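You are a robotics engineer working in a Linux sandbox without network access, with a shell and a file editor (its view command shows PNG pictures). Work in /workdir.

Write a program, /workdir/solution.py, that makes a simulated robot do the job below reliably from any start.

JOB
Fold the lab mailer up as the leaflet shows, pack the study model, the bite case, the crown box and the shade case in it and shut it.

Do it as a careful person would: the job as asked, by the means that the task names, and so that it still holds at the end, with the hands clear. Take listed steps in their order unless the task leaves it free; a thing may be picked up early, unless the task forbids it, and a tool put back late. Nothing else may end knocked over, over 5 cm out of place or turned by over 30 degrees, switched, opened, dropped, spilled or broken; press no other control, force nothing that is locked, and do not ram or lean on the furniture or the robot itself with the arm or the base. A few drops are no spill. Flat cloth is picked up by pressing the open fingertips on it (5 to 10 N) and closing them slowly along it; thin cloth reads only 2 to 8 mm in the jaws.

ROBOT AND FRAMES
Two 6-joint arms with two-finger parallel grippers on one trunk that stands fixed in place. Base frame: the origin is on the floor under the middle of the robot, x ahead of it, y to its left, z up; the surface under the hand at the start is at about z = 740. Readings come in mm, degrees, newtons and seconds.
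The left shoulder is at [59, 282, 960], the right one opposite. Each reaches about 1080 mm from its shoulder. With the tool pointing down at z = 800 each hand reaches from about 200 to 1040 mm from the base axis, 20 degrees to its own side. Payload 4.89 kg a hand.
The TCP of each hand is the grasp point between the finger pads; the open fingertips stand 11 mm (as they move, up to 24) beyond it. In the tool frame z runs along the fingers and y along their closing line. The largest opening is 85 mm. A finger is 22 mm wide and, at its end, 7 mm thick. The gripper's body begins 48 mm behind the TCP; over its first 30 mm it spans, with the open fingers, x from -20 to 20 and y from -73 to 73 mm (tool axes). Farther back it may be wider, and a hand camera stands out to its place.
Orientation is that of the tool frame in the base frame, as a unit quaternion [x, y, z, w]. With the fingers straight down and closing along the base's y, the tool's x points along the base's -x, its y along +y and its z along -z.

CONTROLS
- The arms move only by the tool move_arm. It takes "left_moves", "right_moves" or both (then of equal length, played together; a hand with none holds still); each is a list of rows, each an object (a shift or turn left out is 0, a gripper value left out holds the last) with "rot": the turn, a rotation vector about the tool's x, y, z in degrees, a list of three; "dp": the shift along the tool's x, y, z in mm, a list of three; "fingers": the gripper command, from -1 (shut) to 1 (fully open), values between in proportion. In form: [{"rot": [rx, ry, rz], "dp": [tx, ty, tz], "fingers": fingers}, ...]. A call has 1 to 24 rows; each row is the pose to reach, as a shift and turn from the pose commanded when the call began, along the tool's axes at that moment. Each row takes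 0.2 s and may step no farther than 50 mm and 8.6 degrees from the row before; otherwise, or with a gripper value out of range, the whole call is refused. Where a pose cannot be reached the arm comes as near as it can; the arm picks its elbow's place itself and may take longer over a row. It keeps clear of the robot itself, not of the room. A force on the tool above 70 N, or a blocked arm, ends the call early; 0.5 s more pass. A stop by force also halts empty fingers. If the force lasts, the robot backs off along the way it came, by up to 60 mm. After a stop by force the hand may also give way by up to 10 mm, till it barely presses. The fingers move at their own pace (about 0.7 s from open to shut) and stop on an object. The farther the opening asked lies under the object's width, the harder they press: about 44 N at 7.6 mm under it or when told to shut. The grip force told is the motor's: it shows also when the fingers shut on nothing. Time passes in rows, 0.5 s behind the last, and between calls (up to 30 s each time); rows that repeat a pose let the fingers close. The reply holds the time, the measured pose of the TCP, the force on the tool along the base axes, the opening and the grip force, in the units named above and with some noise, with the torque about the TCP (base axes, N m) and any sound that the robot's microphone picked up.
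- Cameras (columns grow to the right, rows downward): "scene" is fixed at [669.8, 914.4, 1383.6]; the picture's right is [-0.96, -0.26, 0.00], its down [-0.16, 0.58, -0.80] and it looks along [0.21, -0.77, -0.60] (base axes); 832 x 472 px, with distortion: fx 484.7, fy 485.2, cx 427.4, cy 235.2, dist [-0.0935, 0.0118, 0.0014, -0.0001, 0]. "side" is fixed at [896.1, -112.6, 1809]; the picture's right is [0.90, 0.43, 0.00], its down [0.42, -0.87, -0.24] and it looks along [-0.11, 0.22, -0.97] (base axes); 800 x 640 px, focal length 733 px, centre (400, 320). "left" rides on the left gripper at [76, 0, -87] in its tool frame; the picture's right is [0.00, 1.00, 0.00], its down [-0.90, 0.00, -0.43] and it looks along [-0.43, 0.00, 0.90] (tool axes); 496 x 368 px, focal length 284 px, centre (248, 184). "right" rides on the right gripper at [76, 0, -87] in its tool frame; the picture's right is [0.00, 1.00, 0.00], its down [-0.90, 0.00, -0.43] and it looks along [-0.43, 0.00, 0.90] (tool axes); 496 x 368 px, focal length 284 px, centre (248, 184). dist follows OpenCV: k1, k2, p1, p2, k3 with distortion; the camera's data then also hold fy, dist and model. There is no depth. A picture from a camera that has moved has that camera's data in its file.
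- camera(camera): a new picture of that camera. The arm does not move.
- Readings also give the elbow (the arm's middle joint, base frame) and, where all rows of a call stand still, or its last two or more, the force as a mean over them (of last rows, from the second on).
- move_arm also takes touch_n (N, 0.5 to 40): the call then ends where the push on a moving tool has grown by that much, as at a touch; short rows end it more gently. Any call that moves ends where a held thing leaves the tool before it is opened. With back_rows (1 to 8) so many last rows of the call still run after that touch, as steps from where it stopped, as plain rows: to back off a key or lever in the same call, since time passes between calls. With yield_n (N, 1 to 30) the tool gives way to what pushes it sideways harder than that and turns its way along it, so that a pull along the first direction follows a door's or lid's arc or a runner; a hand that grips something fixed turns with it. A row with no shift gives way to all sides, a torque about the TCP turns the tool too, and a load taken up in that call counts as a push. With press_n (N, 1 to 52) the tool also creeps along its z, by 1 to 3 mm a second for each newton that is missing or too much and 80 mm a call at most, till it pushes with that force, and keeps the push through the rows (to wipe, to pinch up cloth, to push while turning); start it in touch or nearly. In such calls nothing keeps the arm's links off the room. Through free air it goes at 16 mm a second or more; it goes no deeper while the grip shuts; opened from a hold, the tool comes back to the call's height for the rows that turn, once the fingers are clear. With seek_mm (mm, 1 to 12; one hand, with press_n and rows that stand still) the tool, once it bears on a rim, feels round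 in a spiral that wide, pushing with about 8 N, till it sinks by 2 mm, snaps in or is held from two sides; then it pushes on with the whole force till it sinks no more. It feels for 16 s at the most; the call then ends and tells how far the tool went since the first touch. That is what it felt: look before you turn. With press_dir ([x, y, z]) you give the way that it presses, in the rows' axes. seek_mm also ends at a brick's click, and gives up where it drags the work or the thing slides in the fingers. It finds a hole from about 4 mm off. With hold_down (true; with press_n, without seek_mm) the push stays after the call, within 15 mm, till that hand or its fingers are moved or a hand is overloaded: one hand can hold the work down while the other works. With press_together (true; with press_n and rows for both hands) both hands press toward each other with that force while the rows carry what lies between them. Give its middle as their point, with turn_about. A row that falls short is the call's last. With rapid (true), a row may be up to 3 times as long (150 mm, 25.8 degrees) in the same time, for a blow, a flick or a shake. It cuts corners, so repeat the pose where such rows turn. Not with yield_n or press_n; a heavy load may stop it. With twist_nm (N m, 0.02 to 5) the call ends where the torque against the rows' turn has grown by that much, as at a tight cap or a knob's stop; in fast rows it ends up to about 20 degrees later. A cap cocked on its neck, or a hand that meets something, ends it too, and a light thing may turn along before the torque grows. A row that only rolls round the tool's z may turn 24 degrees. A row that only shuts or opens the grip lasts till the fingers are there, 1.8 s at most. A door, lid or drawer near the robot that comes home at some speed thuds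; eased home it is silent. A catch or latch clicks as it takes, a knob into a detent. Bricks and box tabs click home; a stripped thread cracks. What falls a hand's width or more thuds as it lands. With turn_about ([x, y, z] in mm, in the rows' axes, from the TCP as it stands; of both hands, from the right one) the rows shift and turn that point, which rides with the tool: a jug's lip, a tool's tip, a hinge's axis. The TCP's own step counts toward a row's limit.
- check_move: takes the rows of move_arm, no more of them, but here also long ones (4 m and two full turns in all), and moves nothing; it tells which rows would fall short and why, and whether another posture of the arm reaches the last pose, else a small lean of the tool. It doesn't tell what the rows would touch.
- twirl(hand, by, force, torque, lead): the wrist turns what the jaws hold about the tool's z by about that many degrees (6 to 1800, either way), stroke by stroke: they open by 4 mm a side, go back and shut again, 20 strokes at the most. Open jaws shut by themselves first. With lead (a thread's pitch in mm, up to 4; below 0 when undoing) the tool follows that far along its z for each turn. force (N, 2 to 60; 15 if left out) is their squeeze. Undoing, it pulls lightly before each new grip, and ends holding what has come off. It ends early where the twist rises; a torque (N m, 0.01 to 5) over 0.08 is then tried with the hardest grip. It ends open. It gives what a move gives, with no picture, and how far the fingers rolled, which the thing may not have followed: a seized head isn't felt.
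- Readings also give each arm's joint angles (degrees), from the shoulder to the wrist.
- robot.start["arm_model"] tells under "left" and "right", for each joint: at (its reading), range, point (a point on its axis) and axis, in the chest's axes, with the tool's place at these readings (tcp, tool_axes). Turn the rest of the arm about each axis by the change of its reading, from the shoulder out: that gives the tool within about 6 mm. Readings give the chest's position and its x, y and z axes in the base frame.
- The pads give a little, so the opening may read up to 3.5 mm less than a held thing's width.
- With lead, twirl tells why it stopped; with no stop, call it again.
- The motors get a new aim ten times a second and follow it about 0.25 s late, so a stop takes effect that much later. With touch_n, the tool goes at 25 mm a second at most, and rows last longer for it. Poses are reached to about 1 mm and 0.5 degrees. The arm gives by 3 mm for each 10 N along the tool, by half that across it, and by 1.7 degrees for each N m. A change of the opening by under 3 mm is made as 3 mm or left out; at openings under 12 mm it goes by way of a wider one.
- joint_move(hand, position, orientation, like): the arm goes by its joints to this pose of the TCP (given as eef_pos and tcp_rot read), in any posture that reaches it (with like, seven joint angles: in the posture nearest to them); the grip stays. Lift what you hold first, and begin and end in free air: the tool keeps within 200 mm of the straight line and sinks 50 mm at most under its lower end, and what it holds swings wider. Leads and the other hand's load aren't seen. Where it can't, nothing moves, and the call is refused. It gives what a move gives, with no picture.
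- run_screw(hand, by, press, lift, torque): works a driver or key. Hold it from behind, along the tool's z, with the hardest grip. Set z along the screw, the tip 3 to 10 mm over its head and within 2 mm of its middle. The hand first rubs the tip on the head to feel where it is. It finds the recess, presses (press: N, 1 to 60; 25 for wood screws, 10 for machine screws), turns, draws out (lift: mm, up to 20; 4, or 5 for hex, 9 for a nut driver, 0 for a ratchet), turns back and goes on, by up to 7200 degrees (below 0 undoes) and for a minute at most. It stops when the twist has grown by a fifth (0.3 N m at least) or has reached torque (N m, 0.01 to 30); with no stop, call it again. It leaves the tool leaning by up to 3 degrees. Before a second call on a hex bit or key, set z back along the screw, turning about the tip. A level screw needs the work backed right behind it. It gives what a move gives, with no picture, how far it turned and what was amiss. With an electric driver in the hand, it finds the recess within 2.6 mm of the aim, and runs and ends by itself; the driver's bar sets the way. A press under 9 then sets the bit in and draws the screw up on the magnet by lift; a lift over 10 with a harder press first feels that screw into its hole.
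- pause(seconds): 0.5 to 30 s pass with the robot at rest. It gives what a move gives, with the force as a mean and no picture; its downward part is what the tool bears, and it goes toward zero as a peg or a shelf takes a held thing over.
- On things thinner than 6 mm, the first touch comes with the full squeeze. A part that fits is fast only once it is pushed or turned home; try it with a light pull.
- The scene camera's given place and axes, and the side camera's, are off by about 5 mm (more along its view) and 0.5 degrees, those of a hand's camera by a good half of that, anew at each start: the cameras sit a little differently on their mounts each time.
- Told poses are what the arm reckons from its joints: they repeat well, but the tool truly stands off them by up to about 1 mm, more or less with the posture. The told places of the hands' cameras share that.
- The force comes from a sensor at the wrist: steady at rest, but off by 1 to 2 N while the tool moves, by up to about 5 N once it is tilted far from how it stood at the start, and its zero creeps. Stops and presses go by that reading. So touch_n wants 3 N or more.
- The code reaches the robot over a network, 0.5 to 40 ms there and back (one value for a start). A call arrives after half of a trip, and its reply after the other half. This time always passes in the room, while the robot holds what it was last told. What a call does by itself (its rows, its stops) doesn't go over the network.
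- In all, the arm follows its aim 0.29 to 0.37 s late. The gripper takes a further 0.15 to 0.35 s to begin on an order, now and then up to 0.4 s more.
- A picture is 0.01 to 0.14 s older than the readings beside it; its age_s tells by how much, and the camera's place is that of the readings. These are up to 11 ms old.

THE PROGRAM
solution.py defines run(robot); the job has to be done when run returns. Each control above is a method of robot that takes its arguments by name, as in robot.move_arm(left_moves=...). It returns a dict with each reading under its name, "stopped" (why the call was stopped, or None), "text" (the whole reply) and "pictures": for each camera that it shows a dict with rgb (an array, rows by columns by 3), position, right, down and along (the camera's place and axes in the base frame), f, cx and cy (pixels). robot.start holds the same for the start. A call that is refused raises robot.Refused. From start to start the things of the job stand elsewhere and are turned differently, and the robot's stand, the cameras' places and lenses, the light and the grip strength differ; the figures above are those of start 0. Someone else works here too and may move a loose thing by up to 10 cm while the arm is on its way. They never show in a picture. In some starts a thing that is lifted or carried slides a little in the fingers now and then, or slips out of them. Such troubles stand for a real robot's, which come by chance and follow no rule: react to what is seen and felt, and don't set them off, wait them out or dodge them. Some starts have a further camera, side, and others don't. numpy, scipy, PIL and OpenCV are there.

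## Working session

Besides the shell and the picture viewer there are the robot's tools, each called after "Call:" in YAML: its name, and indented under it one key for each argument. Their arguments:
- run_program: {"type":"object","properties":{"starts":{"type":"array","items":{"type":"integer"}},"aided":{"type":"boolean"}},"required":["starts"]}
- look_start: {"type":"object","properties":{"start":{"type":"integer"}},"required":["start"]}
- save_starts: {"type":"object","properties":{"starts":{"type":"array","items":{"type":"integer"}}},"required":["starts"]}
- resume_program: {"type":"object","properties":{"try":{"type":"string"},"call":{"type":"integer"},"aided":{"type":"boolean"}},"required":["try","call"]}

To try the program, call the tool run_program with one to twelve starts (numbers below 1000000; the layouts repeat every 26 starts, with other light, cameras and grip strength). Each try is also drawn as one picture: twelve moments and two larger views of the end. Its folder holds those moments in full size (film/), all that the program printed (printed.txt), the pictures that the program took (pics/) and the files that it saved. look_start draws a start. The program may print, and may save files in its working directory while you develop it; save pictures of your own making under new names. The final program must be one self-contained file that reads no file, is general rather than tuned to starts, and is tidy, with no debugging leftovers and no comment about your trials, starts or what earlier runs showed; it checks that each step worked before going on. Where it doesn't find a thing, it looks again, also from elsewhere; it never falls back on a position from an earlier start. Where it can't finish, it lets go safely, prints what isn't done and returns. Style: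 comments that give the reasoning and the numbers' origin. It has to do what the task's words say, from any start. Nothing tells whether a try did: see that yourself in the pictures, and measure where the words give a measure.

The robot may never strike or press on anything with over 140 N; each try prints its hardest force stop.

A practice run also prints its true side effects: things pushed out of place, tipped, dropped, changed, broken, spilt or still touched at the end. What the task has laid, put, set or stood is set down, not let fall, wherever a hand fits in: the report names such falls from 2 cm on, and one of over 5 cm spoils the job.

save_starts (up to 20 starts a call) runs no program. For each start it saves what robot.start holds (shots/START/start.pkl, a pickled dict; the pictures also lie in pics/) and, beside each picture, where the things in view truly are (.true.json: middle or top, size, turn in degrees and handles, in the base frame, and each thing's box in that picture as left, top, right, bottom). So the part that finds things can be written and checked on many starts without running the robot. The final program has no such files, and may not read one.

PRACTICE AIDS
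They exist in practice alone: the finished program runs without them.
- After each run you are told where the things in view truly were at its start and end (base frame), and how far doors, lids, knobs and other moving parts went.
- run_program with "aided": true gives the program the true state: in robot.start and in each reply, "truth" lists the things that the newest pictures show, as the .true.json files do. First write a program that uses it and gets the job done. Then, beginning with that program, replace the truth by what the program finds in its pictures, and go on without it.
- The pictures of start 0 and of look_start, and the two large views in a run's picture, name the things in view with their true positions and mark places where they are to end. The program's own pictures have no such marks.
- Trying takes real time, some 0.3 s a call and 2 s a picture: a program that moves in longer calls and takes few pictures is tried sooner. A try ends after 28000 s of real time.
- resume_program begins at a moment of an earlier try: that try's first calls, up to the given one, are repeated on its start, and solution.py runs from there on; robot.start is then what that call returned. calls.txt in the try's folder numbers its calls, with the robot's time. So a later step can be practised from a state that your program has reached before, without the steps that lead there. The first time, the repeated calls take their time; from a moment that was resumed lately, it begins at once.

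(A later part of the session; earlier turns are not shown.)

Call:
run_program:
  starts: [100,101,102,103,104,105]
  aided: true

```text
start 100: the program ran to its end; ended at 693 s after 325 calls; force stops 0; side effects: none; picture: runs/041_start100/film.png
truly, at the start (base frame, mm): lab mailer middle [771.0, 107.0, 741.0], turned -69.0 degrees; study model middle [681.0, -218.0, 759.0], turned -86.0 degrees; lab mailer inside top [775.0, 109.0, 743.0], turned -69.0 degrees; bite case middle [685.0, -303.0, 758.0], turned -86.0 degrees; crown box middle [759.0, -210.0, 756.0], turned -86.0 degrees; shade case middle [761.0, -298.0, 755.0], turned -86.0 degrees; lab mailer left front ear middle [648.0, 188.0, 741.0], turned to -0.0 degrees (shut 90.0, open 0.0); yellow job tray middle [716.0, -257.0, 745.0], turned -86.0 degrees; lab mailer front wall middle [690.0, 76.0, 741.0], turned to 0.0 degrees (shut 90.0, open 0.0); lab mailer left wall top middle [713.0, 259.0, 741.0], turned to 0.0 degrees (shut 90.0, open 0.0); lab mailer left outer wall middle [725.0, 228.0, 741.0], turned to -0.0 degrees (shut 90.0, open 0.0); lab mailer left inner wall middle [701.0, 290.0, 741.0], turned to 0.0 degrees (shut 90.0, open 0.0); lab mailer left back ear middle [808.0, 250.0, 741.0], turned to 0.0 degrees (shut 90.0, open 0.0); lab mailer right front ear middle [734.0, -35.0, 741.0], turned to -0.0 degrees (shut 90.0, open 0.0); lab mailer back wall middle [853.0, 138.0, 741.0], turned to -0.0 degrees (shut 90.0, open 0.0)
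truly, at the end (base frame, mm): lab mailer middle [662.0, 175.0, 741.0], turned -89.0 degrees; study model middle [681.0, 211.0, 756.0], turned -90.0 degrees; lab mailer inside top [666.0, 175.0, 743.0], turned -89.0 degrees; bite case middle [688.0, 138.0, 755.0], turned -89.0 degrees; crown box middle [640.0, 137.0, 753.0], turned -89.0 degrees; shade case middle [633.0, 205.0, 752.0], turned -89.0 degrees; lab mailer left wall top middle [661.0, 270.0, 803.0], turned to 85.2 degrees (shut 90.0, open 0.0); lab mailer right wall top middle [663.0, 80.0, 802.0], turned to 91.8 degrees (shut 90.0, open 0.0); lab mailer left front ear middle [629.0, 270.0, 771.0], turned to 89.5 degrees (shut 90.0, open 0.0); lab mailer right front ear middle [632.0, 80.0, 771.0], turned to 89.5 degrees (shut 90.0, open 0.0); lab mailer left outer wall middle [661.0, 274.0, 772.0], turned to 89.6 degrees (shut 90.0, open 0.0); lab mailer right outer wall middle [664.0, 77.0, 772.0], turned to 89.6 degrees (shut 90.0, open 0.0); lab mailer left inner wall middle [661.0, 267.0, 773.0], turned to 94.1 degrees (shut 90.0, open 0.0); lab mailer left lid wing middle [662.0, 257.0, 779.0], turned to 102.4 degrees (shut 90.0, open 0.0); lab mailer right lid wing middle [664.0, 93.0, 779.0], turned to 103.3 degrees (shut 90.0, open 0.0); lab mailer right inner wall middle [663.0, 84.0, 772.0], turned to 87.5 degrees (shut 90.0, open 0.0)
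truly, parts that move: lab mailer left front ear turns from 90 (shut) to 0 (open) degrees: -0 at the start, -6.8 to 160.6 on the way, 89.5 at the end; lab mailer front wall turns from 90 (shut) to 0 (open) degrees: 0 at the start, -0.4 to 138.1 on the way, 89.3 at the end; lab mailer left wall top turns from 90 (shut) to 0 (open) degrees: 0 at the start, 0 to 86.6 on the way, 85.2 at the end; lab mailer left outer wall turns from 90 (shut) to 0 (open) degrees: -0 at the start, -0 to 92.2 on the way, 89.6 at the end; lab mailer left inner wall turns from 90 (shut) to 0 (open) degrees: 0 at the start, 0 to 117.4 on the way, 94.1 at the end; lab mailer left back ear turns from 90 (shut) to 0 (open) degrees: 0 at the start, -13.1 to 162.4 on the way, 89.5 at the end; lab mailer right front ear turns from 90 (shut) to 0 (open) degrees: -0 at the start, -6.8 to 160.6 on the way, 89.5 at the end; lab mailer back wall turns from 90 (shut) to 0 (open) degrees: -0 at the start, -0.2 to 141.2 on the way, 91.1 at the end
1] 
[42] survey x1 q=0.95 [586.9 259.  -90. ] err [-1.1 -0.   0. ] 
[58] survey x1 q=0.98 [584.6 259.6 -92.2] err [-1.4 -0.4 -0.2] BW=82/82
[73] survey x1 q=0.92 [584.9 259.4 -92.2] err [-1.1 -0.6 -0.2] BW=82/82 FW=81/82
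[90] survey x1 q=0.94 [585.4 259.6 -92.3] err [-1.6 -0.4 -0.3] BW=75/74 FW=75/75 RBE=92/92 RFE=91/91
[107] survey x1 q=0.92 [586.4 260.4 -92.2] err [-0.6 -0.6 -0.2] BW=75/75 FW=75/76 LBE=94/92 LFE=93/91
  [122] roll_side:1029 ['stopped in row 5 (left hand): the held thing left the tool; the commanded pose is now the measured one']
  [132] roll_side:1035 ['heard: click, click']
[140] survey x1 q=0.83 [586.8 260.9 -92.6] err [-1.2 -1.1  0.4] BW=88/88 FW=87/88 LOW=89/90
  [151] roll_side:1029 ['stopped in row 5 (right hand): the held thing left the tool; the commanded pose is now the measured one']
  [156] roll_side:1035 ['heard: click, click']
[164] survey x1 q=0.72 [588.8 260.6 -91.9] err [-0.2 -0.4  0.1] BW=89/89 FW=88/89 ROW=90/90
[175] survey x1 q=0.73 [660.7 175.4 -89.7] err [-1.3 -0.6  0.3] 
   find study model q=0.92 err [-1.5  0.8  0.3]
   find study model q=0.92 err [-1.4  0.8  0.1]
[180] find x2 study model [ 679.6 -217.2  274.1] 746.0 err [-1.4  0.8  0.1]
[201] survey x1 q=0.70 [661.  175.4 -89.7] err [-1.  -0.6  0.3] 
   pack study model q=0.92 err [-1.7 -0.9  1.4]
   find bite case q=0.92 err [ 0.3 -1.7 -0.7]
   find bite case q=0.92 err [-0.3 -0.3 -0.9]
[206] find x2 bite case [ 684.7 -303.3   93.1] 746.0 err [-0.3 -0.3 -0.9]
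[229] survey x2 q=0.76 [661.3 175.  -89.7] err [-0.7 -1.   0.3] 
   pack bite case q=0.89 err [0.2 2.9 2.1]
   find shade case q=0.92 err [ 0.4 -0.7 -0.8]
   find shade case q=0.92 err [-0.3  0.2 -0.8]
[234] find x2 shade case [ 760.7 -297.8   93.2] 746.0 err [-0.3  0.2 -0.8]
[255] survey x1 q=0.74 [661.4 175.2 -89.7] err [-0.6 -0.8  0.3] 
   pack shade case q=0.89 err [-0.5 -0.   0.3]
   find crown box q=0.92 err [ 1.2  0.5 -1.2]
   find crown box q=0.92 err [-0.3  0.4 -1.2]
[260] find x2 crown box [ 758.7 -209.6    2.8] 746.0 err [-0.3  0.4 -1.2]
[283] survey x2 q=0.76 [661.2 174.8 -89.7] err [-0.8 -1.2  0.3] 
   pack crown box q=0.88 err [ 0.1 -0.   3.5]
[304] survey x1 q=0.77 [666.2 174.3 -89.1] err [ 4.2 -0.7 -0.1] LLW=101/103 RLW=103/104 TF=53/52
CRUTCH place
[324] survey x1 q=0.86 [661.1 174.6 -89.7] err [-0.9 -0.4 -0.7] lid=92/90
The mailer is folded, packed and shut.
end [662. 175. -89.] BW=91 FW=89 LBE=90 LFE=90 LIW=94 LLW=102 LOW=90 LWT=85 lid=90 RBE=90 RFE=90 RIW=88 RLW=103 ROW=90 RWT=92 TF=90

start 101: the program ran to its end; ended at 677 s after 321 calls; force stops 0; side effects: none; picture: runs/041_start101/film.png
truly, at the start (base frame, mm): lab mailer middle [737.0, 18.0, 741.0], turned -109.0 degrees; study model middle [789.0, -324.0, 759.0], turned -22.0 degrees; lab mailer inside top [741.0, 17.0, 743.0], turned -109.0 degrees; bite case middle [868.0, -357.0, 758.0], turned -22.0 degrees; crown box middle [816.0, -250.0, 756.0], turned -22.0 degrees; shade case middle [896.0, -287.0, 755.0], turned -22.0 degrees; lab mailer front wall middle [655.0, 46.0, 741.0], turned to 0.0 degrees (shut 90.0, open 0.0); lab mailer right inner wall middle [675.0, -168.0, 741.0], turned to 0.0 degrees (shut 90.0, open 0.0); lab mailer right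 front ear middle [618.0, -68.0, 741.0], turned to -0.0 degrees (shut 90.0, open 0.0); lab mailer left front ear middle [695.0, 159.0, 741.0], turned to -0.0 degrees (shut 90.0, open 0.0); lab mailer right wall top middle [685.0, -136.0, 741.0], turned to 0.0 degrees (shut 90.0, open 0.0); yellow job tray middle [840.0, -309.0, 745.0], turned -22.0 degrees; lab mailer right outer wall middle [696.0, -104.0, 741.0], turned to -0.0 degrees (shut 90.0, open 0.0); lab mailer left outer wall middle [779.0, 140.0, 741.0], turned to -0.0 degrees (shut 90.0, open 0.0); lab mailer left wall top middle [789.0, 172.0, 741.0], turned to 0.0 degrees (shut 90.0, open 0.0); lab mailer left inner wall middle [800.0, 204.0, 741.0], turned to 0.0 degrees (shut 90.0, open 0.0)
truly, at the end (base frame, mm): lab mailer middle [668.0, 176.0, 742.0], turned -90.0 degrees; study model middle [689.0, 210.0, 756.0], turned -90.0 degrees; lab mailer inside top [672.0, 176.0, 743.0], turned -90.0 degrees; bite case middle [695.0, 138.0, 755.0], turned -89.0 degrees; crown box middle [646.0, 136.0, 753.0], turned 0.0 degrees; shade case middle [643.0, 205.0, 752.0], turned -90.0 degrees; lab mailer left wall top middle [667.0, 271.0, 803.0], turned to 83.6 degrees (shut 90.0, open 0.0); lab mailer right wall top middle [668.0, 80.0, 802.0], turned to 94.8 degrees (shut 90.0, open 0.0); lab mailer left front ear middle [636.0, 271.0, 771.0], turned to 89.5 degrees (shut 90.0, open 0.0); lab mailer right front ear middle [636.0, 80.0, 771.0], turned to 89.5 degrees (shut 90.0, open 0.0); lab mailer left outer wall middle [667.0, 274.0, 772.0], turned to 89.6 degrees (shut 90.0, open 0.0); lab mailer right outer wall middle [668.0, 77.0, 772.0], turned to 89.6 degrees (shut 90.0, open 0.0); lab mailer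 left lid wing middle [668.0, 259.0, 780.0], turned to 98.9 degrees (shut 90.0, open 0.0); lab mailer left inner wall middle [668.0, 267.0, 773.0], turned to 95.7 degrees (shut 90.0, open 0.0); lab mailer right lid wing middle [668.0, 94.0, 780.0], turned to 103.3 degrees (shut 90.0, open 0.0); lab mailer right inner wall middle [668.0, 84.0, 772.0], turned to 84.6 degrees (shut 90.0, open 0.0)
truly, parts that move: lab mailer front wall turns from 90 (shut) to 0 (open) degrees: 0 at the start, -1.3 to 139.6 on the way, 89.2 at the end; lab mailer right inner wall turns from 90 (shut) to 0 (open) degrees: 0 at the start, 0 to 108.2 on the way, 84.6 at the end; lab mailer right front ear turns from 90 (shut) to 0 (open) degrees: -0 at the start, -9.8 to 158.5 on the way, 89.5 at the end; lab mailer left front ear turns from 90 (shut) to 0 (open) degrees: -0 at the start, -9.8 to 160.1 on the way, 89.5 at the end; lab mailer right wall top turns from 90 (shut) to 0 (open) degrees: 0 at the start, 0 to 99.3 on the way, 94.8 at the end; lab mailer right outer wall turns from 90 (shut) to 0 (open) degrees: -0 at the start, -0 to 90.4 on the way, 89.6 at the end; lab mailer left outer wall turns from 90 (shut) to 0 (open) degrees: -0 at the start, -0 to 91.5 on the way, 89.6 at the end; lab mailer left wall top turns from 90 (shut) to 0 (open) degrees: 0 at the start, 0 to 83.7 on the way, 83.6 at the end
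table [ 737.6   17.2 -108.7] [ 737.   18. -109.] edge 572.0 tray [ 839.4 -310.    67.8   75.9   86.3] [-0.6  4.9  6.3  0.1 -0.3  0.3] [ 0.9  0.1 -2.8  0.1 -0.2 -0.2]
[29] survey x1 q=0.95 [622.7 258.3 -91.6] err [-0.3 -0.7  0.4] 
[42] survey x1 q=0.95 [591.4 259.  -90.6] err [ 0.4 -1.   0.4] 
[58] survey x1 q=0.97 [590.5 259.2 -91. ] err [ 0.5 -0.8  0. ] BW=83/82
[73] survey x1 q=0.89 [591.4 258.8 -91. ] err [ 0.4 -1.2 -0. ] BW=82/82 FW=82/83
[90] survey x1 q=0.88 [591.2 259.3 -91.1] err [ 0.2 -0.7 -0.1] BW=74/73 FW=76/76 RBE=93/92 RFE=91/90
[107] survey x1 q=0.87 [592.2 259.5 -91.1] err [ 0.2 -1.5 -0.1] BW=75/75 FW=77/77 LBE=94/93 LFE=92/91
  [128] roll_side:1039 ['heard: click, click']
[139] survey x1 q=0.79 [593.8 260.  -91.9] err [-0.2 -2.   0.1] BW=88/88 FW=87/88 LOW=88/90
  [154] roll_side:1035 ['heard: click, click']
[164] survey x2 q=0.72 [595.5 259.9 -92.2] err [ 0.5 -1.1 -0.2] BW=89/89 FW=89/89 ROW=90/90
[175] survey x1 q=0.73 [663.3 175.1 -89.7] err [ 0.3 -0.9  0.3] 
   find study model q=0.92 err [-0.2 -1.2  0.3]
   find study model q=0.92 err [-0.8 -0.6 -0.2]
[180] find x2 study model [ 788.2 -324.6  -22.2] 746.0 err [-0.8 -0.6 -0.2]
[201] survey x1 q=0.71 [664.1 174.6 -89.8] err [ 1.1 -1.4  0.2] 
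   pack study model q=0.92 err [-0.6 -1.6  3.1]
   find bite case q=0.92 err [ 1.3 -1.5  0.1]
   find bite case q=0.92 err [-0.2 -0.9 -0.8]
[206] find x2 bite case [ 867.8 -357.9  -22.8] 746.0 err [-0.2 -0.9 -0.8]
[227] survey x1 q=0.72 [664.5 174.3 -90. ] err [ 1.5 -1.7 -0. ] 
   pack bite case q=0.92 err [ 0.9 -0.9 -1.2]
   find shade case q=0.92 err [ 2.   0.2 -0.3]
   find shade case q=0.92 err [ 0.5 -0.2 -0.7]
[232] find x2 shade case [ 896.5 -287.2  -22.7] 746.0 err [ 0.5 -0.2 -0.7]
[253] survey x1 q=0.71 [664.6 174.4 -90. ] err [ 1.6 -1.6  0. ] 
   pack shade case q=0.86 err [ 0.4 -0.6  0.9]
   find crown box q=0.92 err [ 2.   0.8 -1.4]
   find crown box q=0.92 err [ 0.1 -0.4 -1.1]
[258] find x2 crown box [ 816.1 -250.4  -23.1] 746.0 err [ 0.1 -0.4 -1.1]
[279] survey x1 q=0.72 [664.7 174.1 -89.9] err [ 1.7 -1.9  0.1] 
   pack crown box q=0.92 err [ 2.4 -1.4 -0.5]
[300] survey x1 q=0.72 [673.5 174.5 -89.5] err [ 5.5 -1.5  0.5] LLW=98/99 RLW=103/104 TF=54/53
CRUTCH place
[320] survey x1 q=0.86 [667.9 175.4 -90.2] err [-0.1 -0.6 -0.2] lid=92/90
The mailer is folded, packed and shut.
end [668. 176. -90.] BW=91 FW=89 LBE=90 LFE=90 LIW=96 LLW=99 LOW=90 LWT=84 lid=90 RBE=90 RFE=90 RIW=85 RLW=103 ROW=90 RWT=95 TF=90

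start 102: the program ran to its end; ended at 137 s after 66 calls; force stops 1, the hardest at 70 N; side effects: none; picture: runs/041_start102/film.png
truly, at the start (base frame, mm): lab mailer middle [784.0, 154.0, 741.0], turned -134.0 degrees; study model middle [899.0, -144.0, 759.0], turned -165.0 degrees; lab mailer inside top [787.0, 151.0, 743.0], turned -134.0 degrees; bite case middle [816.0, -166.0, 758.0], turned -165.0 degrees; crown box middle [922.0, -220.0, 756.0], turned -165.0 degrees; shade case middle [836.0, -239.0, 755.0], turned -165.0 degrees; lab mailer front wall middle [722.0, 214.0, 741.0], turned to 0.0 degrees (shut 90.0, open 0.0); lab mailer right front ear middle [640.0, 127.0, 741.0], turned to -0.0 degrees (shut 90.0, open 0.0); lab mailer left front ear middle [806.0, 300.0, 741.0], turned to -0.0 degrees (shut 90.0, open 0.0); lab mailer right outer wall middle [695.0, 61.0, 741.0], turned to -0.0 degrees (shut 90.0, open 0.0); lab mailer right wall top middle [672.0, 36.0, 741.0], turned to -0.0 degrees (shut 90.0, open 0.0); lab mailer right inner wall middle [649.0, 12.0, 741.0], turned to 0.0 degrees (shut 90.0, open 0.0); lab mailer left outer wall middle [874.0, 247.0, 741.0], turned to -0.0 degrees (shut 90.0, open 0.0); yellow job tray middle [868.0, -187.0, 745.0], turned -165.0 degrees; lab mailer back wall middle [847.0, 94.0, 741.0], turned to -0.0 degrees (shut 90.0, open 0.0); lab mailer right back ear middle [763.0, 8.0, 741.0], turned to 0.0 degrees (shut 90.0, open 0.0)
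truly, at the end (base frame, mm): lab mailer middle [701.0, 578.0, 102.0], turned -48.0 degrees; study model middle [899.0, -144.0, 759.0], turned -165.0 degrees; lab mailer inside top [702.0, 579.0, 106.0], turned -48.0 degrees; bite case middle [816.0, -166.0, 758.0], turned -165.0 degrees; crown box middle [922.0, -220.0, 756.0], turned -165.0 degrees; shade case middle [836.0, -239.0, 755.0], turned -165.0 degrees
truly, parts that move: lab mailer front wall turns from 90 (shut) to 0 (open) degrees: 0 at the start, -1.4 to 0 on the way, -1 at the end; lab mailer right front ear turns from 90 (shut) to 0 (open) degrees: -0 at the start, -0 to -0 on the way, 0 at the end; lab mailer left front ear turns from 90 (shut) to 0 (open) degrees: -0 at the start, -0.2 to -0 on the way, -0.2 at the end; lab mailer right outer wall turns from 90 (shut) to 0 (open) degrees: -0 at the start, -0 to 0.4 on the way, 0.4 at the end; lab mailer right wall top turns from 90 (shut) to 0 (open) degrees: -0 at the start, -0 to -0 on the way, 0 at the end; lab mailer right inner wall turns from 90 (shut) to 0 (open) degrees: 0 at the start, 0 to 0 on the way, 0 at the end; lab mailer left outer wall turns from 90 (shut) to 0 (open) degrees: -0 at the start, -0 to 0.3 on the way, 0 at the end; lab mailer back wall turns from 90 (shut) to 0 (open) degrees: -0 at the start, -0.3 to 25.5 on the way, 13.5 at the end
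table [ 783.4  153.6 -133.8] [ 784.  154. -134.] edge 619.0 tray [ 866.5 -187.4   15.5   85.8   76.4] [ 0.1  1.3  1.4  0.1  0.2 -0. ] [ 1.2 -1.6 -5.9 -0.  -0.1  0. ]
[28] survey x1 q=0.93 [669.1 258.6 -91.3] err [-0.9 -0.4 -0.3] 
[41] survey x1 q=0.92 [635.8 258.5 -89.9] err [-1.2 -0.5  0.1] 
  [49] fold_back_wall:926 ['stops so far: 1, the hardest at 70 N', 'stopped in row 22 (right hand): the force on the tool passed its limit at 70 N (the readings are from after the stop); the command']
Stopped a fold: the arm stopped in row 22 (right hand): the force on the tool passed its limit at 70 N (the readings are from after the stop); the commanded pose is now the measured one.
  [50] let_go:1401 ['stops so far: 1, the hardest at 70 N']
  [51] let_go:1401 ['stops so far: 1, the hardest at 70 N']
  [52] let_go:1401 ['heard: thud', 'stops so far: 1, the hardest at 70 N']
  [53] clear:1176 ['stops so far: 1, the hardest at 70 N']
  [54] clear:1177 ['stops so far: 1, the hardest at 70 N']
  [55] survey:1214 ['stops so far: 1, the hardest at 70 N']
  [57] survey:1214 ['stops so far: 1, the hardest at 70 N']
  [59] survey:1214 ['stops so far: 1, the hardest at 70 N']
  [61] survey:1214 ['stops so far: 1, the hardest at 70 N']
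CRUTCH survey the mailer is nowhere to be seen as it should be
  [63] csurvey:1496 ['stops so far: 1, the hardest at 70 N']
CRUTCH place
CRUTCH angle back wall 0.0 13.5
  [65] clear:1177 ['right hand out of reach, approached as far as the arm can: row 14 (row 14: joint 3 at its end (1 is at the shoulder); short by 18.0 mm and 0.0 degrees)', 'stops so far: 1, the hardest at 70 N']
Giving up: a pose is out of the arm's reach. Not done: fold up the back and front walls; fold in the ears; raise and roll the side walls; pack the study model; pack the bite case; pack the shade case; pack the crown box; fold the lid's wings and tuck flap; shut the lid.
  [66] clear:1177 ['right hand out of reach, approached as far as the arm can: row 1 (row 1: joint 3 at its end (1 is at the shoulder); short by 17.0 mm and 0.0 degrees)', 'stops so far: 1, the hardest at 70 N']
The hands could not be cleared: a pose is out of the arm's reach.
end [701. 578. -48.] BW=14

start 103: the program ran to its end; ended at 397 s after 219 calls; force stops 1, the hardest at 70 N; side effects: none; picture: runs/041_start103/film.png
truly, at the start (base frame, mm): lab mailer middle [826.0, 247.0, 741.0], turned 7.0 degrees; study model middle [767.0, -121.0, 759.0], turned -75.0 degrees; lab mailer inside top [825.0, 251.0, 743.0], turned 7.0 degrees; bite case middle [788.0, -205.0, 758.0], turned -75.0 degrees; crown box middle [843.0, -99.0, 756.0], turned -75.0 degrees; shade case middle [861.0, -185.0, 755.0], turned -75.0 degrees; lab mailer left outer wall middle [698.0, 230.0, 741.0], turned to -0.0 degrees (shut 90.0, open 0.0); lab mailer left back ear middle [696.0, 316.0, 741.0], turned to 0.0 degrees (shut 90.0, open 0.0); lab mailer left wall top middle [664.0, 226.0, 741.0], turned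 to 0.0 degrees (shut 90.0, open 0.0); lab mailer left inner wall middle [631.0, 222.0, 741.0], turned to 0.0 degrees (shut 90.0, open 0.0); lab mailer left front ear middle [718.0, 147.0, 741.0], turned to -0.0 degrees (shut 90.0, open 0.0); lab mailer left lid wing middle [695.0, 404.0, 741.0], turned to 0.0 degrees (shut 90.0, open 0.0); lab mailer back wall middle [814.0, 333.0, 741.0], turned to -0.0 degrees (shut 90.0, open 0.0); yellow job tray middle [810.0, -154.0, 745.0], turned -75.0 degrees; lab mailer front wall middle [837.0, 161.0, 741.0], turned to 0.0 degrees (shut 90.0, open 0.0); lab mailer lid middle [804.0, 418.0, 741.0], turned to -0.0 degrees (shut 90.0, open 0.0)
truly, at the end (base frame, mm): lab mailer middle [723.0, 391.0, 108.0], turned -84.0 degrees; study model middle [767.0, -121.0, 759.0], turned -75.0 degrees; bite case middle [788.0, -205.0, 758.0], turned -75.0 degrees; crown box middle [843.0, -99.0, 756.0], turned -75.0 degrees; shade case middle [861.0, -185.0, 755.0], turned -75.0 degrees; yellow job tray middle [810.0, -154.0, 745.0], turned -75.0 degrees
truly, parts that move: lab mailer left outer wall turns from 90 (shut) to 0 (open) degrees: -0 at the start, -0 to 0.3 on the way, 0 at the end; lab mailer left back ear turns from 90 (shut) to 0 (open) degrees: 0 at the start, 0 to 1.2 on the way, 1.2 at the end; lab mailer left wall top turns from 90 (shut) to 0 (open) degrees: 0 at the start, 0 to 0 on the way, 0 at the end; lab mailer left inner wall turns from 90 (shut) to 0 (open) degrees: 0 at the start, 0 to 0 on the way, 0 at the end; lab mailer left front ear turns from 90 (shut) to 0 (open) degrees: -0 at the start, -0.1 to -0 on the way, -0 at the end; lab mailer left lid wing turns from 90 (shut) to 0 (open) degrees: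 0 at the start, 0 to 7.3 on the way, 1.7 at the end; lab mailer back wall turns from 90 (shut) to 0 (open) degrees: -0 at the start, -0.3 to 31.1 on the way, 17.2 at the end; lab mailer front wall turns from 90 (shut) to 0 (open) degrees: 0 at the start, -0.3 to 0 on the way, -0.3 at the end
H survey the mailer is nowhere to be seen as it should be
  [169] csurvey:1496 ['stops so far: 1, the hardest at 70 N']
  [171] clear:1177 ['stops so far: 1, the hardest at 70 N']
  [172] carry_blank:819 ['stops so far: 1, the hardest at 70 N']
[174] blank not there [723. 391. -84.] [723. 391. -84.]
  [175] clear:1176 ['stops so far: 1, the hardest at 70 N']
  [176] clear:1177 ['stops so far: 1, the hardest at 70 N']
  [177] survey:1214 ['stops so far: 1, the hardest at 70 N']
  [179] survey:1214 ['stops so far: 1, the hardest at 70 N']
  [181] survey:1214 ['stops so far: 1, the hardest at 70 N']
  [183] survey:1214 ['stops so far: 1, the hardest at 70 N']
CRUTCH survey the mailer is nowhere to be seen as it should be
  [185] csurvey:1496 ['stops so far: 1, the hardest at 70 N']
  [187] clear:1177 ['stops so far: 1, the hardest at 70 N']
  [188] carry_blank:819 ['stops so far: 1, the hardest at 70 N']
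[190] blank not there [723. 391. -84.] [723. 391. -84.]
  [191] clear:1176 ['stops so far: 1, the hardest at 70 N']
  [192] clear:1177 ['stops so far: 1, the hardest at 70 N']
  [193] survey:1214 ['stops so far: 1, the hardest at 70 N']
  [195] survey:1214 ['stops so far: 1, the hardest at 70 N']
  [197] survey:1214 ['stops so far: 1, the hardest at 70 N']
  [199] survey:1214 ['stops so far: 1, the hardest at 70 N']
CRUTCH survey the mailer is nowhere to be seen as it should be
  [201] csurvey:1496 ['stops so far: 1, the hardest at 70 N']
  [203] clear:1177 ['stops so far: 1, the hardest at 70 N']
  [204] carry_blank:819 ['stops so far: 1, the hardest at 70 N']
[206] blank not there [723. 391. -84.] [723. 391. -84.]
  [207] clear:1176 ['stops so far: 1, the hardest at 70 N']
  [208] clear:1177 ['stops so far: 1, the hardest at 70 N']
  [209] survey:1214 ['stops so far: 1, the hardest at 70 N']
  [211] survey:1214 ['stops so far: 1, the hardest at 70 N']
  [213] survey:1214 ['stops so far: 1, the hardest at 70 N']
  [215] survey:1214 ['stops so far: 1, the hardest at 70 N']
CRUTCH survey the mailer is nowhere to be seen as it should be
  [217] csurvey:1496 ['stops so far: 1, the hardest at 70 N']
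Giving up: the blank would not come to the table's edge. Not done: fold up the back and front walls; fold in the ears; raise and roll the side walls; pack the study model; pack the bite case; pack the shade case; pack the crown box; fold the lid's wings and tuck flap; shut the lid.
  [219] clear:1177 ['stops so far: 1, the hardest at 70 N']
end [723. 391. -84.] BW=17

start 104: the program ran to its end; ended at 365 s after 203 calls; force stops 0; side effects: none; picture: runs/041_start104/film.png
truly, at the start (base frame, mm): lab mailer middle [823.0, 262.0, 741.0], turned -5.0 degrees; study model middle [793.0, -140.0, 759.0], turned -17.0 degrees; lab mailer inside top [824.0, 266.0, 743.0], turned -5.0 degrees; bite case middle [875.0, -166.0, 758.0], turned -17.0 degrees; crown box middle [814.0, -64.0, 756.0], turned -17.0 degrees; shade case middle [897.0, -93.0, 755.0], turned -17.0 degrees; lab mailer left inner wall middle [628.0, 280.0, 741.0], turned to 0.0 degrees (shut 90.0, open 0.0); lab mailer left wall top middle [661.0, 277.0, 741.0], turned to 0.0 degrees (shut 90.0, open 0.0); lab mailer left outer wall middle [695.0, 274.0, 741.0], turned to -0.0 degrees (shut 90.0, open 0.0); lab mailer left front ear middle [696.0, 188.0, 741.0], turned to -0.0 degrees (shut 90.0, open 0.0); lab mailer left back ear middle [712.0, 358.0, 741.0], turned to 0.0 degrees (shut 90.0, open 0.0); lab mailer front wall middle [815.0, 175.0, 741.0], turned to 0.0 degrees (shut 90.0, open 0.0); lab mailer left lid wing middle [731.0, 444.0, 741.0], turned to 0.0 degrees (shut 90.0, open 0.0); lab mailer back wall middle [832.0, 348.0, 741.0], turned to -0.0 degrees (shut 90.0, open 0.0); lab mailer lid middle [840.0, 433.0, 741.0], turned to -0.0 degrees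 (shut 90.0, open 0.0); lab mailer right front ear middle [935.0, 165.0, 741.0], turned to -0.0 degrees (shut 90.0, open 0.0)
truly, at the end (base frame, mm): lab mailer middle [568.0, 260.0, 751.0], turned -94.0 degrees; study model middle [793.0, -140.0, 759.0], turned -17.0 degrees; lab mailer inside top [572.0, 260.0, 752.0], turned -94.0 degrees; bite case middle [875.0, -166.0, 758.0], turned -17.0 degrees; crown box middle [814.0, -64.0, 756.0], turned -17.0 degrees; shade case middle [897.0, -93.0, 755.0], turned -17.0 degrees; lab mailer right inner wall middle [555.0, 64.0, 751.0], turned to 0.0 degrees (shut 90.0, open 0.0); lab mailer right front ear middle [476.0, 146.0, 764.0], turned to -0.4 degrees (shut 90.0, open 0.0); lab mailer left front ear middle [491.0, 385.0, 764.0], turned to -0.0 degrees (shut 90.0, open 0.0); lab mailer right wall top middle [558.0, 97.0, 751.0], turned to 0.1 degrees (shut 90.0, open 0.0); lab mailer left inner wall middle [581.0, 456.0, 752.0], turned to -0.0 degrees (shut 90.0, open 0.0); lab mailer right outer wall middle [560.0, 131.0, 751.0], turned to 0.5 degrees (shut 90.0, open 0.0); lab mailer left wall top middle [579.0, 423.0, 751.0], turned to -0.0 degrees (shut 90.0, open 0.0); lab mailer left outer wall middle [576.0, 389.0, 751.0], turned to 0.6 degrees (shut 90.0, open 0.0); lab mailer right back ear middle [645.0, 135.0, 742.0], turned to -0.0 degrees (shut 90.0, open 0.0); lab mailer front wall middle [482.0, 266.0, 764.0], turned to -1.0 degrees (shut 90.0, open 0.0)
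truly, parts that move: lab mailer left inner wall turns from 90 (shut) to 0 (open) degrees: 0 at the start, 0 to 0 on the way, -0 at the end; lab mailer left wall top turns from 90 (shut) to 0 (open) degrees: 0 at the start, 0 to 0 on the way, -0 at the end; lab mailer left outer wall turns from 90 (shut) to 0 (open) degrees: -0 at the start, -0 to 0.6 on the way, 0.6 at the end; lab mailer left front ear turns from 90 (shut) to 0 (open) degrees: -0 at the start, -0 to -0 on the way, -0 at the end; lab mailer left back ear turns from 90 (shut) to 0 (open) degrees: 0 at the start, 0 to 8.2 on the way, 1.2 at the end; lab mailer front wall turns from 90 (shut) to 0 (open) degrees: 0 at the start, -1 to 0 on the way, -1 at the end; lab mailer left lid wing turns from 90 (shut) to 0 (open) degrees: 0 at the start, 0 to 10.4 on the way, 2.3 at the end; lab mailer back wall turns from 90 (shut) to 0 (open) degrees: -0 at the start, -0.4 to 42 on the way, 10.8 at the end
table [823.5 261.8  -5.4] [823. 262.  -5.] edge 571.0 tray [ 842.6 -121.2   73.3   75.7   85.8] [ 0.8 -0.9  4.6  0.1 -0.2 -0. ] [ 3.7 -0.2 -2.2 -0.3  0.5 -0. ]
[27] survey x1 q=0.98 [700.5 177.5 -21.3] err [-0.5  0.5 -0.3] 
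[41] survey x1 q=0.93 [619.2 259.4 -89.1] err [ 0.2  0.4 -0.1] 
[54] survey x1 q=0.92 [587.  259.5 -90. ] err [-0.   0.5  0. ] 
[74] survey x3 q=0.76 [569.2 262.3 -94.2] err [ 1.2  2.3 -0.2] BW=0/11
CRUTCH angle back wall 0 10.8
[78] blank not there [569.2 262.3 -94.2] [568. 260. -94.]
CRUTCH survey the mailer is nowhere to be seen as it should be
[94] blank not there [569.2 262.3 -94.2] [568. 260. -94.]
CRUTCH survey the mailer is nowhere to be seen as it should be
[110] blank not there [569.2 262.3 -94.2] [568. 260. -94.]
CRUTCH survey the mailer is nowhere to be seen as it should be
[126] blank not there [569.2 262.3 -94.2] [568. 260. -94.]
CRUTCH survey the mailer is nowhere to be seen as it should be
[142] blank not there [569.2 262.3 -94.2] [568. 260. -94.]
CRUTCH survey the mailer is nowhere to be seen as it should be
[158] blank not there [569.2 262.3 -94.2] [568. 260. -94.]
CRUTCH survey the mailer is nowhere to be seen as it should be
[174] blank not there [569.2 262.3 -94.2] [568. 260. -94.]
CRUTCH survey the mailer is nowhere to be seen as it should be
[190] blank not there [569.2 262.3 -94.2] [568. 260. -94.]
CRUTCH survey the mailer is nowhere to be seen as it should be
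Giving up: the blank would not come to the table's edge. Not done: fold up the back and front walls; fold in the ears; raise and roll the side walls; pack the study model; pack the bite case; pack the shade case; pack the crown box; fold the lid's wings and tuck flap; shut the lid.
end [568. 260. -94.] BW=11

start 105: the program ran to its end; ended at 671 s after 323 calls; force stops 0; side effects: none; picture: runs/041_start105/film.png
truly, at the start (base frame, mm): lab mailer middle [751.0, 136.0, 741.0], turned -122.0 degrees; study model middle [799.0, -198.0, 759.0], turned -90.0 degrees; lab mailer inside top [754.0, 134.0, 743.0], turned -122.0 degrees; bite case middle [798.0, -284.0, 758.0], turned -90.0 degrees; crown box middle [878.0, -196.0, 756.0], turned -90.0 degrees; shade case middle [874.0, -284.0, 755.0], turned -90.0 degrees; lab mailer front wall middle [677.0, 182.0, 741.0], turned to 0.0 degrees (shut 90.0, open 0.0); lab mailer left front ear middle [742.0, 283.0, 741.0], turned to -0.0 degrees (shut 90.0, open 0.0); lab mailer left outer wall middle [820.0, 245.0, 741.0], turned to -0.0 degrees (shut 90.0, open 0.0); lab mailer left wall top middle [838.0, 274.0, 741.0], turned to 0.0 degrees (shut 90.0, open 0.0); lab mailer right front ear middle [614.0, 81.0, 741.0], turned to -0.0 degrees (shut 90.0, open 0.0); lab mailer left inner wall middle [856.0, 302.0, 741.0], turned to 0.0 degrees (shut 90.0, open 0.0); lab mailer back wall middle [824.0, 90.0, 741.0], turned to -0.0 degrees (shut 90.0, open 0.0); lab mailer left back ear middle [887.0, 192.0, 741.0], turned to 0.0 degrees (shut 90.0, open 0.0); lab mailer right outer wall middle [682.0, 27.0, 741.0], turned to -0.0 degrees (shut 90.0, open 0.0); lab mailer right wall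 top middle [664.0, -2.0, 741.0], turned to 0.0 degrees (shut 90.0, open 0.0)
truly, at the end (base frame, mm): lab mailer middle [665.0, 175.0, 741.0], turned -90.0 degrees; study model middle [688.0, 210.0, 756.0], turned -91.0 degrees; lab mailer inside top [669.0, 175.0, 743.0], turned -90.0 degrees; bite case middle [690.0, 138.0, 755.0], turned -89.0 degrees; crown box middle [644.0, 137.0, 753.0], turned -89.0 degrees; shade case middle [639.0, 207.0, 752.0], turned -90.0 degrees; lab mailer left wall top middle [665.0, 271.0, 803.0], turned to 82.6 degrees (shut 90.0, open 0.0); lab mailer right wall top middle [665.0, 80.0, 803.0], turned to 89.8 degrees (shut 90.0, open 0.0); lab mailer right front ear middle [634.0, 80.0, 771.0], turned to 89.5 degrees (shut 90.0, open 0.0); lab mailer left front ear middle [633.0, 270.0, 771.0], turned to 89.5 degrees (shut 90.0, open 0.0); lab mailer right outer wall middle [665.0, 77.0, 772.0], turned to 89.5 degrees (shut 90.0, open 0.0); lab mailer left outer wall middle [665.0, 274.0, 772.0], turned to 89.6 degrees (shut 90.0, open 0.0); lab mailer left inner wall middle [665.0, 267.0, 773.0], turned to 96.7 degrees (shut 90.0, open 0.0); lab mailer right inner wall middle [665.0, 84.0, 773.0], turned to 89.5 degrees (shut 90.0, open 0.0); lab mailer right lid wing middle [666.0, 94.0, 778.0], turned to 103.3 degrees (shut 90.0, open 0.0); lab mailer left lid wing middle [665.0, 258.0, 778.0], turned to 102.4 degrees (shut 90.0, open 0.0)
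truly, parts that move: lab mailer front wall turns from 90 (shut) to 0 (open) degrees: 0 at the start, -0.5 to 140.1 on the way, 89.3 at the end; lab mailer left front ear turns from 90 (shut) to 0 (open) degrees: -0 at the start, -10.9 to 158.3 on the way, 89.5 at the end; lab mailer left outer wall turns from 90 (shut) to 0 (open) degrees: -0 at the start, -0 to 91.5 on the way, 89.6 at the end; lab mailer left wall top turns from 90 (shut) to 0 (open) degrees: 0 at the start, 0 to 83.8 on the way, 82.6 at the end; lab mailer right front ear turns from 90 (shut) to 0 (open) degrees: -0 at the start, -10.9 to 158.4 on the way, 89.5 at the end; lab mailer left inner wall turns from 90 (shut) to 0 (open) degrees: 0 at the start, 0 to 111.3 on the way, 96.7 at the end; lab mailer back wall turns from 90 (shut) to 0 (open) degrees: -0 at the start, -0.4 to 141.2 on the way, 91.1 at the end; lab mailer left back ear turns from 90 (shut) to 0 (open) degrees: 0 at the start, -13.2 to 163.4 on the way, 89.5 at the end
 
[41] survey x1 q=0.95 [590.4 259.7 -90.3] err [ 0.4  0.7 -0.3] 
[57] survey x1 q=0.98 [589.3 259.5 -90.8] err [0.3 0.5 0.2] BW=83/82
[72] survey x1 q=0.95 [590.3 259.8 -90.9] err [ 0.3 -0.2  0.1] BW=82/82 FW=83/84
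[89] survey x1 q=0.95 [590.7 259.6 -90.9] err [ 0.7 -0.4  0.1] BW=73/73 FW=76/76 RBE=93/93 RFE=90/90
[106] survey x1 q=0.93 [591.2 260.2 -90.9] err [0.2 0.2 0.1] BW=74/74 FW=77/77 LBE=93/93 LFE=90/90
  [125] roll_side:1035 ['heard: click, click']
[133] survey x1 q=0.87 [592.1 260.2 -91.4] err [ 0.1 -0.8 -0.4] BW=88/88 FW=87/88 LOW=89/90
  [144] roll_side:1029 ['stopped in row 5 (right hand): the held thing left the tool; the commanded pose is now the measured one']
  [149] roll_side:1035 ['heard: click, click']
[157] survey x1 q=0.77 [594.1 260.1 -91.2] err [ 1.1 -0.9 -0.2] BW=89/89 FW=88/89 ROW=90/90
[168] survey x1 q=0.73 [664.  175.  -89.9] err [ 1.  -1.   0.1] 
   find study model q=0.92 err [0.1 0.3 0.3]
   find study model q=0.92 err [-0.2  0.1 -0. ]
[173] find x2 study model [ 798.8 -197.9  270. ] 746.0 err [-0.2  0.1 -0. ]
[196] survey x2 q=0.71 [663.7 175.6 -89.8] err [ 0.7 -0.4  0.2] 
   pack study model q=0.63 err [   4.8    7.  -106.6]
CRUTCH thing
   find bite case q=0.92 err [ 0.7 -0.4 -0.8]
   find bite case q=0.92 err [ 0.1 -0.2 -1. ]
[201] find x2 bite case [ 798.1 -284.2   89. ] 746.0 err [ 0.1 -0.2 -1. ]
[224] survey x2 q=0.71 [663.5 175.7 -89.7] err [ 0.5 -0.3  0.3] 
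   pack bite case q=0.75 err [0.8 3.2 0.5]
   find shade case q=0.91 err [ 1.  -0.6 -0.6]
   find shade case q=0.92 err [ 0.3  0.1 -1.1]
[229] find x2 shade case [ 874.3 -283.9   88.9] 746.0 err [ 0.3  0.1 -1.1]
[252] survey x2 q=0.72 [663.4 175.4 -89.7] err [ 0.4 -0.6  0.3] 
   pack shade case q=0.92 err [ 0.6  3.1 -0.9]
   find crown box q=0.92 err [ 2.   0.4 -2. ]
   find crown box q=0.00 err None
CRUTCH thing
[257] find x2 crown box [ 878. -196.  -90.] 746.0 err [0. 0. 0.]
[280] survey x2 q=0.71 [662.9 175.4 -89.7] err [-0.1 -0.6  0.3] 
   pack crown box q=0.75 err [-0.5  0.8 -1.4]
[301] survey x1 q=0.80 [669.5 175.  -89.4] err [ 4.5 -1.   0.6] LLW=102/103 RLW=102/104 TF=52/53
CRUTCH place
  [310] shut_lid:1135 ['stopped in row 10 (left hand): the held thing left the tool; the commanded pose is now the measured one']
[322] survey x1 q=0.88 [665.5 175.2 -90.5] err [ 0.5  0.2 -0.5] lid=92/91
The mailer is folded, packed and shut.
end [665. 175. -90.] BW=91 FW=89 LBE=90 LFE=90 LIW=97 LLW=102 LOW=90 LWT=83 lid=91 RBE=90 RFE=90 RIW=90 RLW=103 ROW=90 RWT=90 TF=88
```

```bash
cd /workdir && ls && ls src dev runs | head -120 && cat mk.sh && wc -l src/*
```

```text
__pycache__
dev
geo0.py
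mk.sh
mont.py
pics
runs
shots
solution.py
src
start0
v
dev:
crutch.py
dbg.py
e1.py
e2.py
e3.py
e4.py
e5.py
e6.py
e7.py
f1.py
f1_ok.py
f2.py
f2_ok.py
f3.py
flt.sh
h.py
kin.py
lib.py
lm.py
mv.py
o2.py
o3.py
ortho.py
p1.py
p2.py
replica.py
t0.py
t1.py
t2.py
t3.py
t4.py
t5.py
t6.py
t7.py
t8.py
t9.py
tp.py
v1.py
v2.py
v3.py
v4.py
v5.py
v6.py
v7.py
v8.py
vt.py
x1.py
x2.py
x3.py
x4.py
x5.py
x6.py
x7.py

runs:
003_start3
004_start23
005_start23
006_start23
007_start23
008_start23
009_start23
010_start23
011_start23
012_start23
013_start23
014_start23
015_start23
016_start23
017_start23
018_start23
019_start23
020_start23
021_start23
022_start23
023_start23
024_start23
025_start23
026_start23
027_start23
028_start23
029_start23
030_start23
031_start23
032_start23
033_start23
034_start23
035_start23
036_start17
036_start21
036_start24
036_start6
037_start23
038_start23
039_start23
040_start12
040_start20
040_start3
041_start100
041_start101
041_start102
041_start103
041_start104
041_start105

src:
a_geo.py
b_see.py
c_rig.py
d_slide.py
e_fold.py
f_grip.py
g_job.py
#!/bin/bash
cd /workdir; (cat src/*.py; for f in "$@"; do cat dev/$f.py; done) > solution.py; python -m py_compile solution.py
  221 src/a_geo.py
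  365 src/b_see.py
  142 src/c_rig.py
  115 src/d_slide.py
  299 src/e_fold.py
   10 src/f_grip.py
  276 src/g_job.py
 1428 total
```

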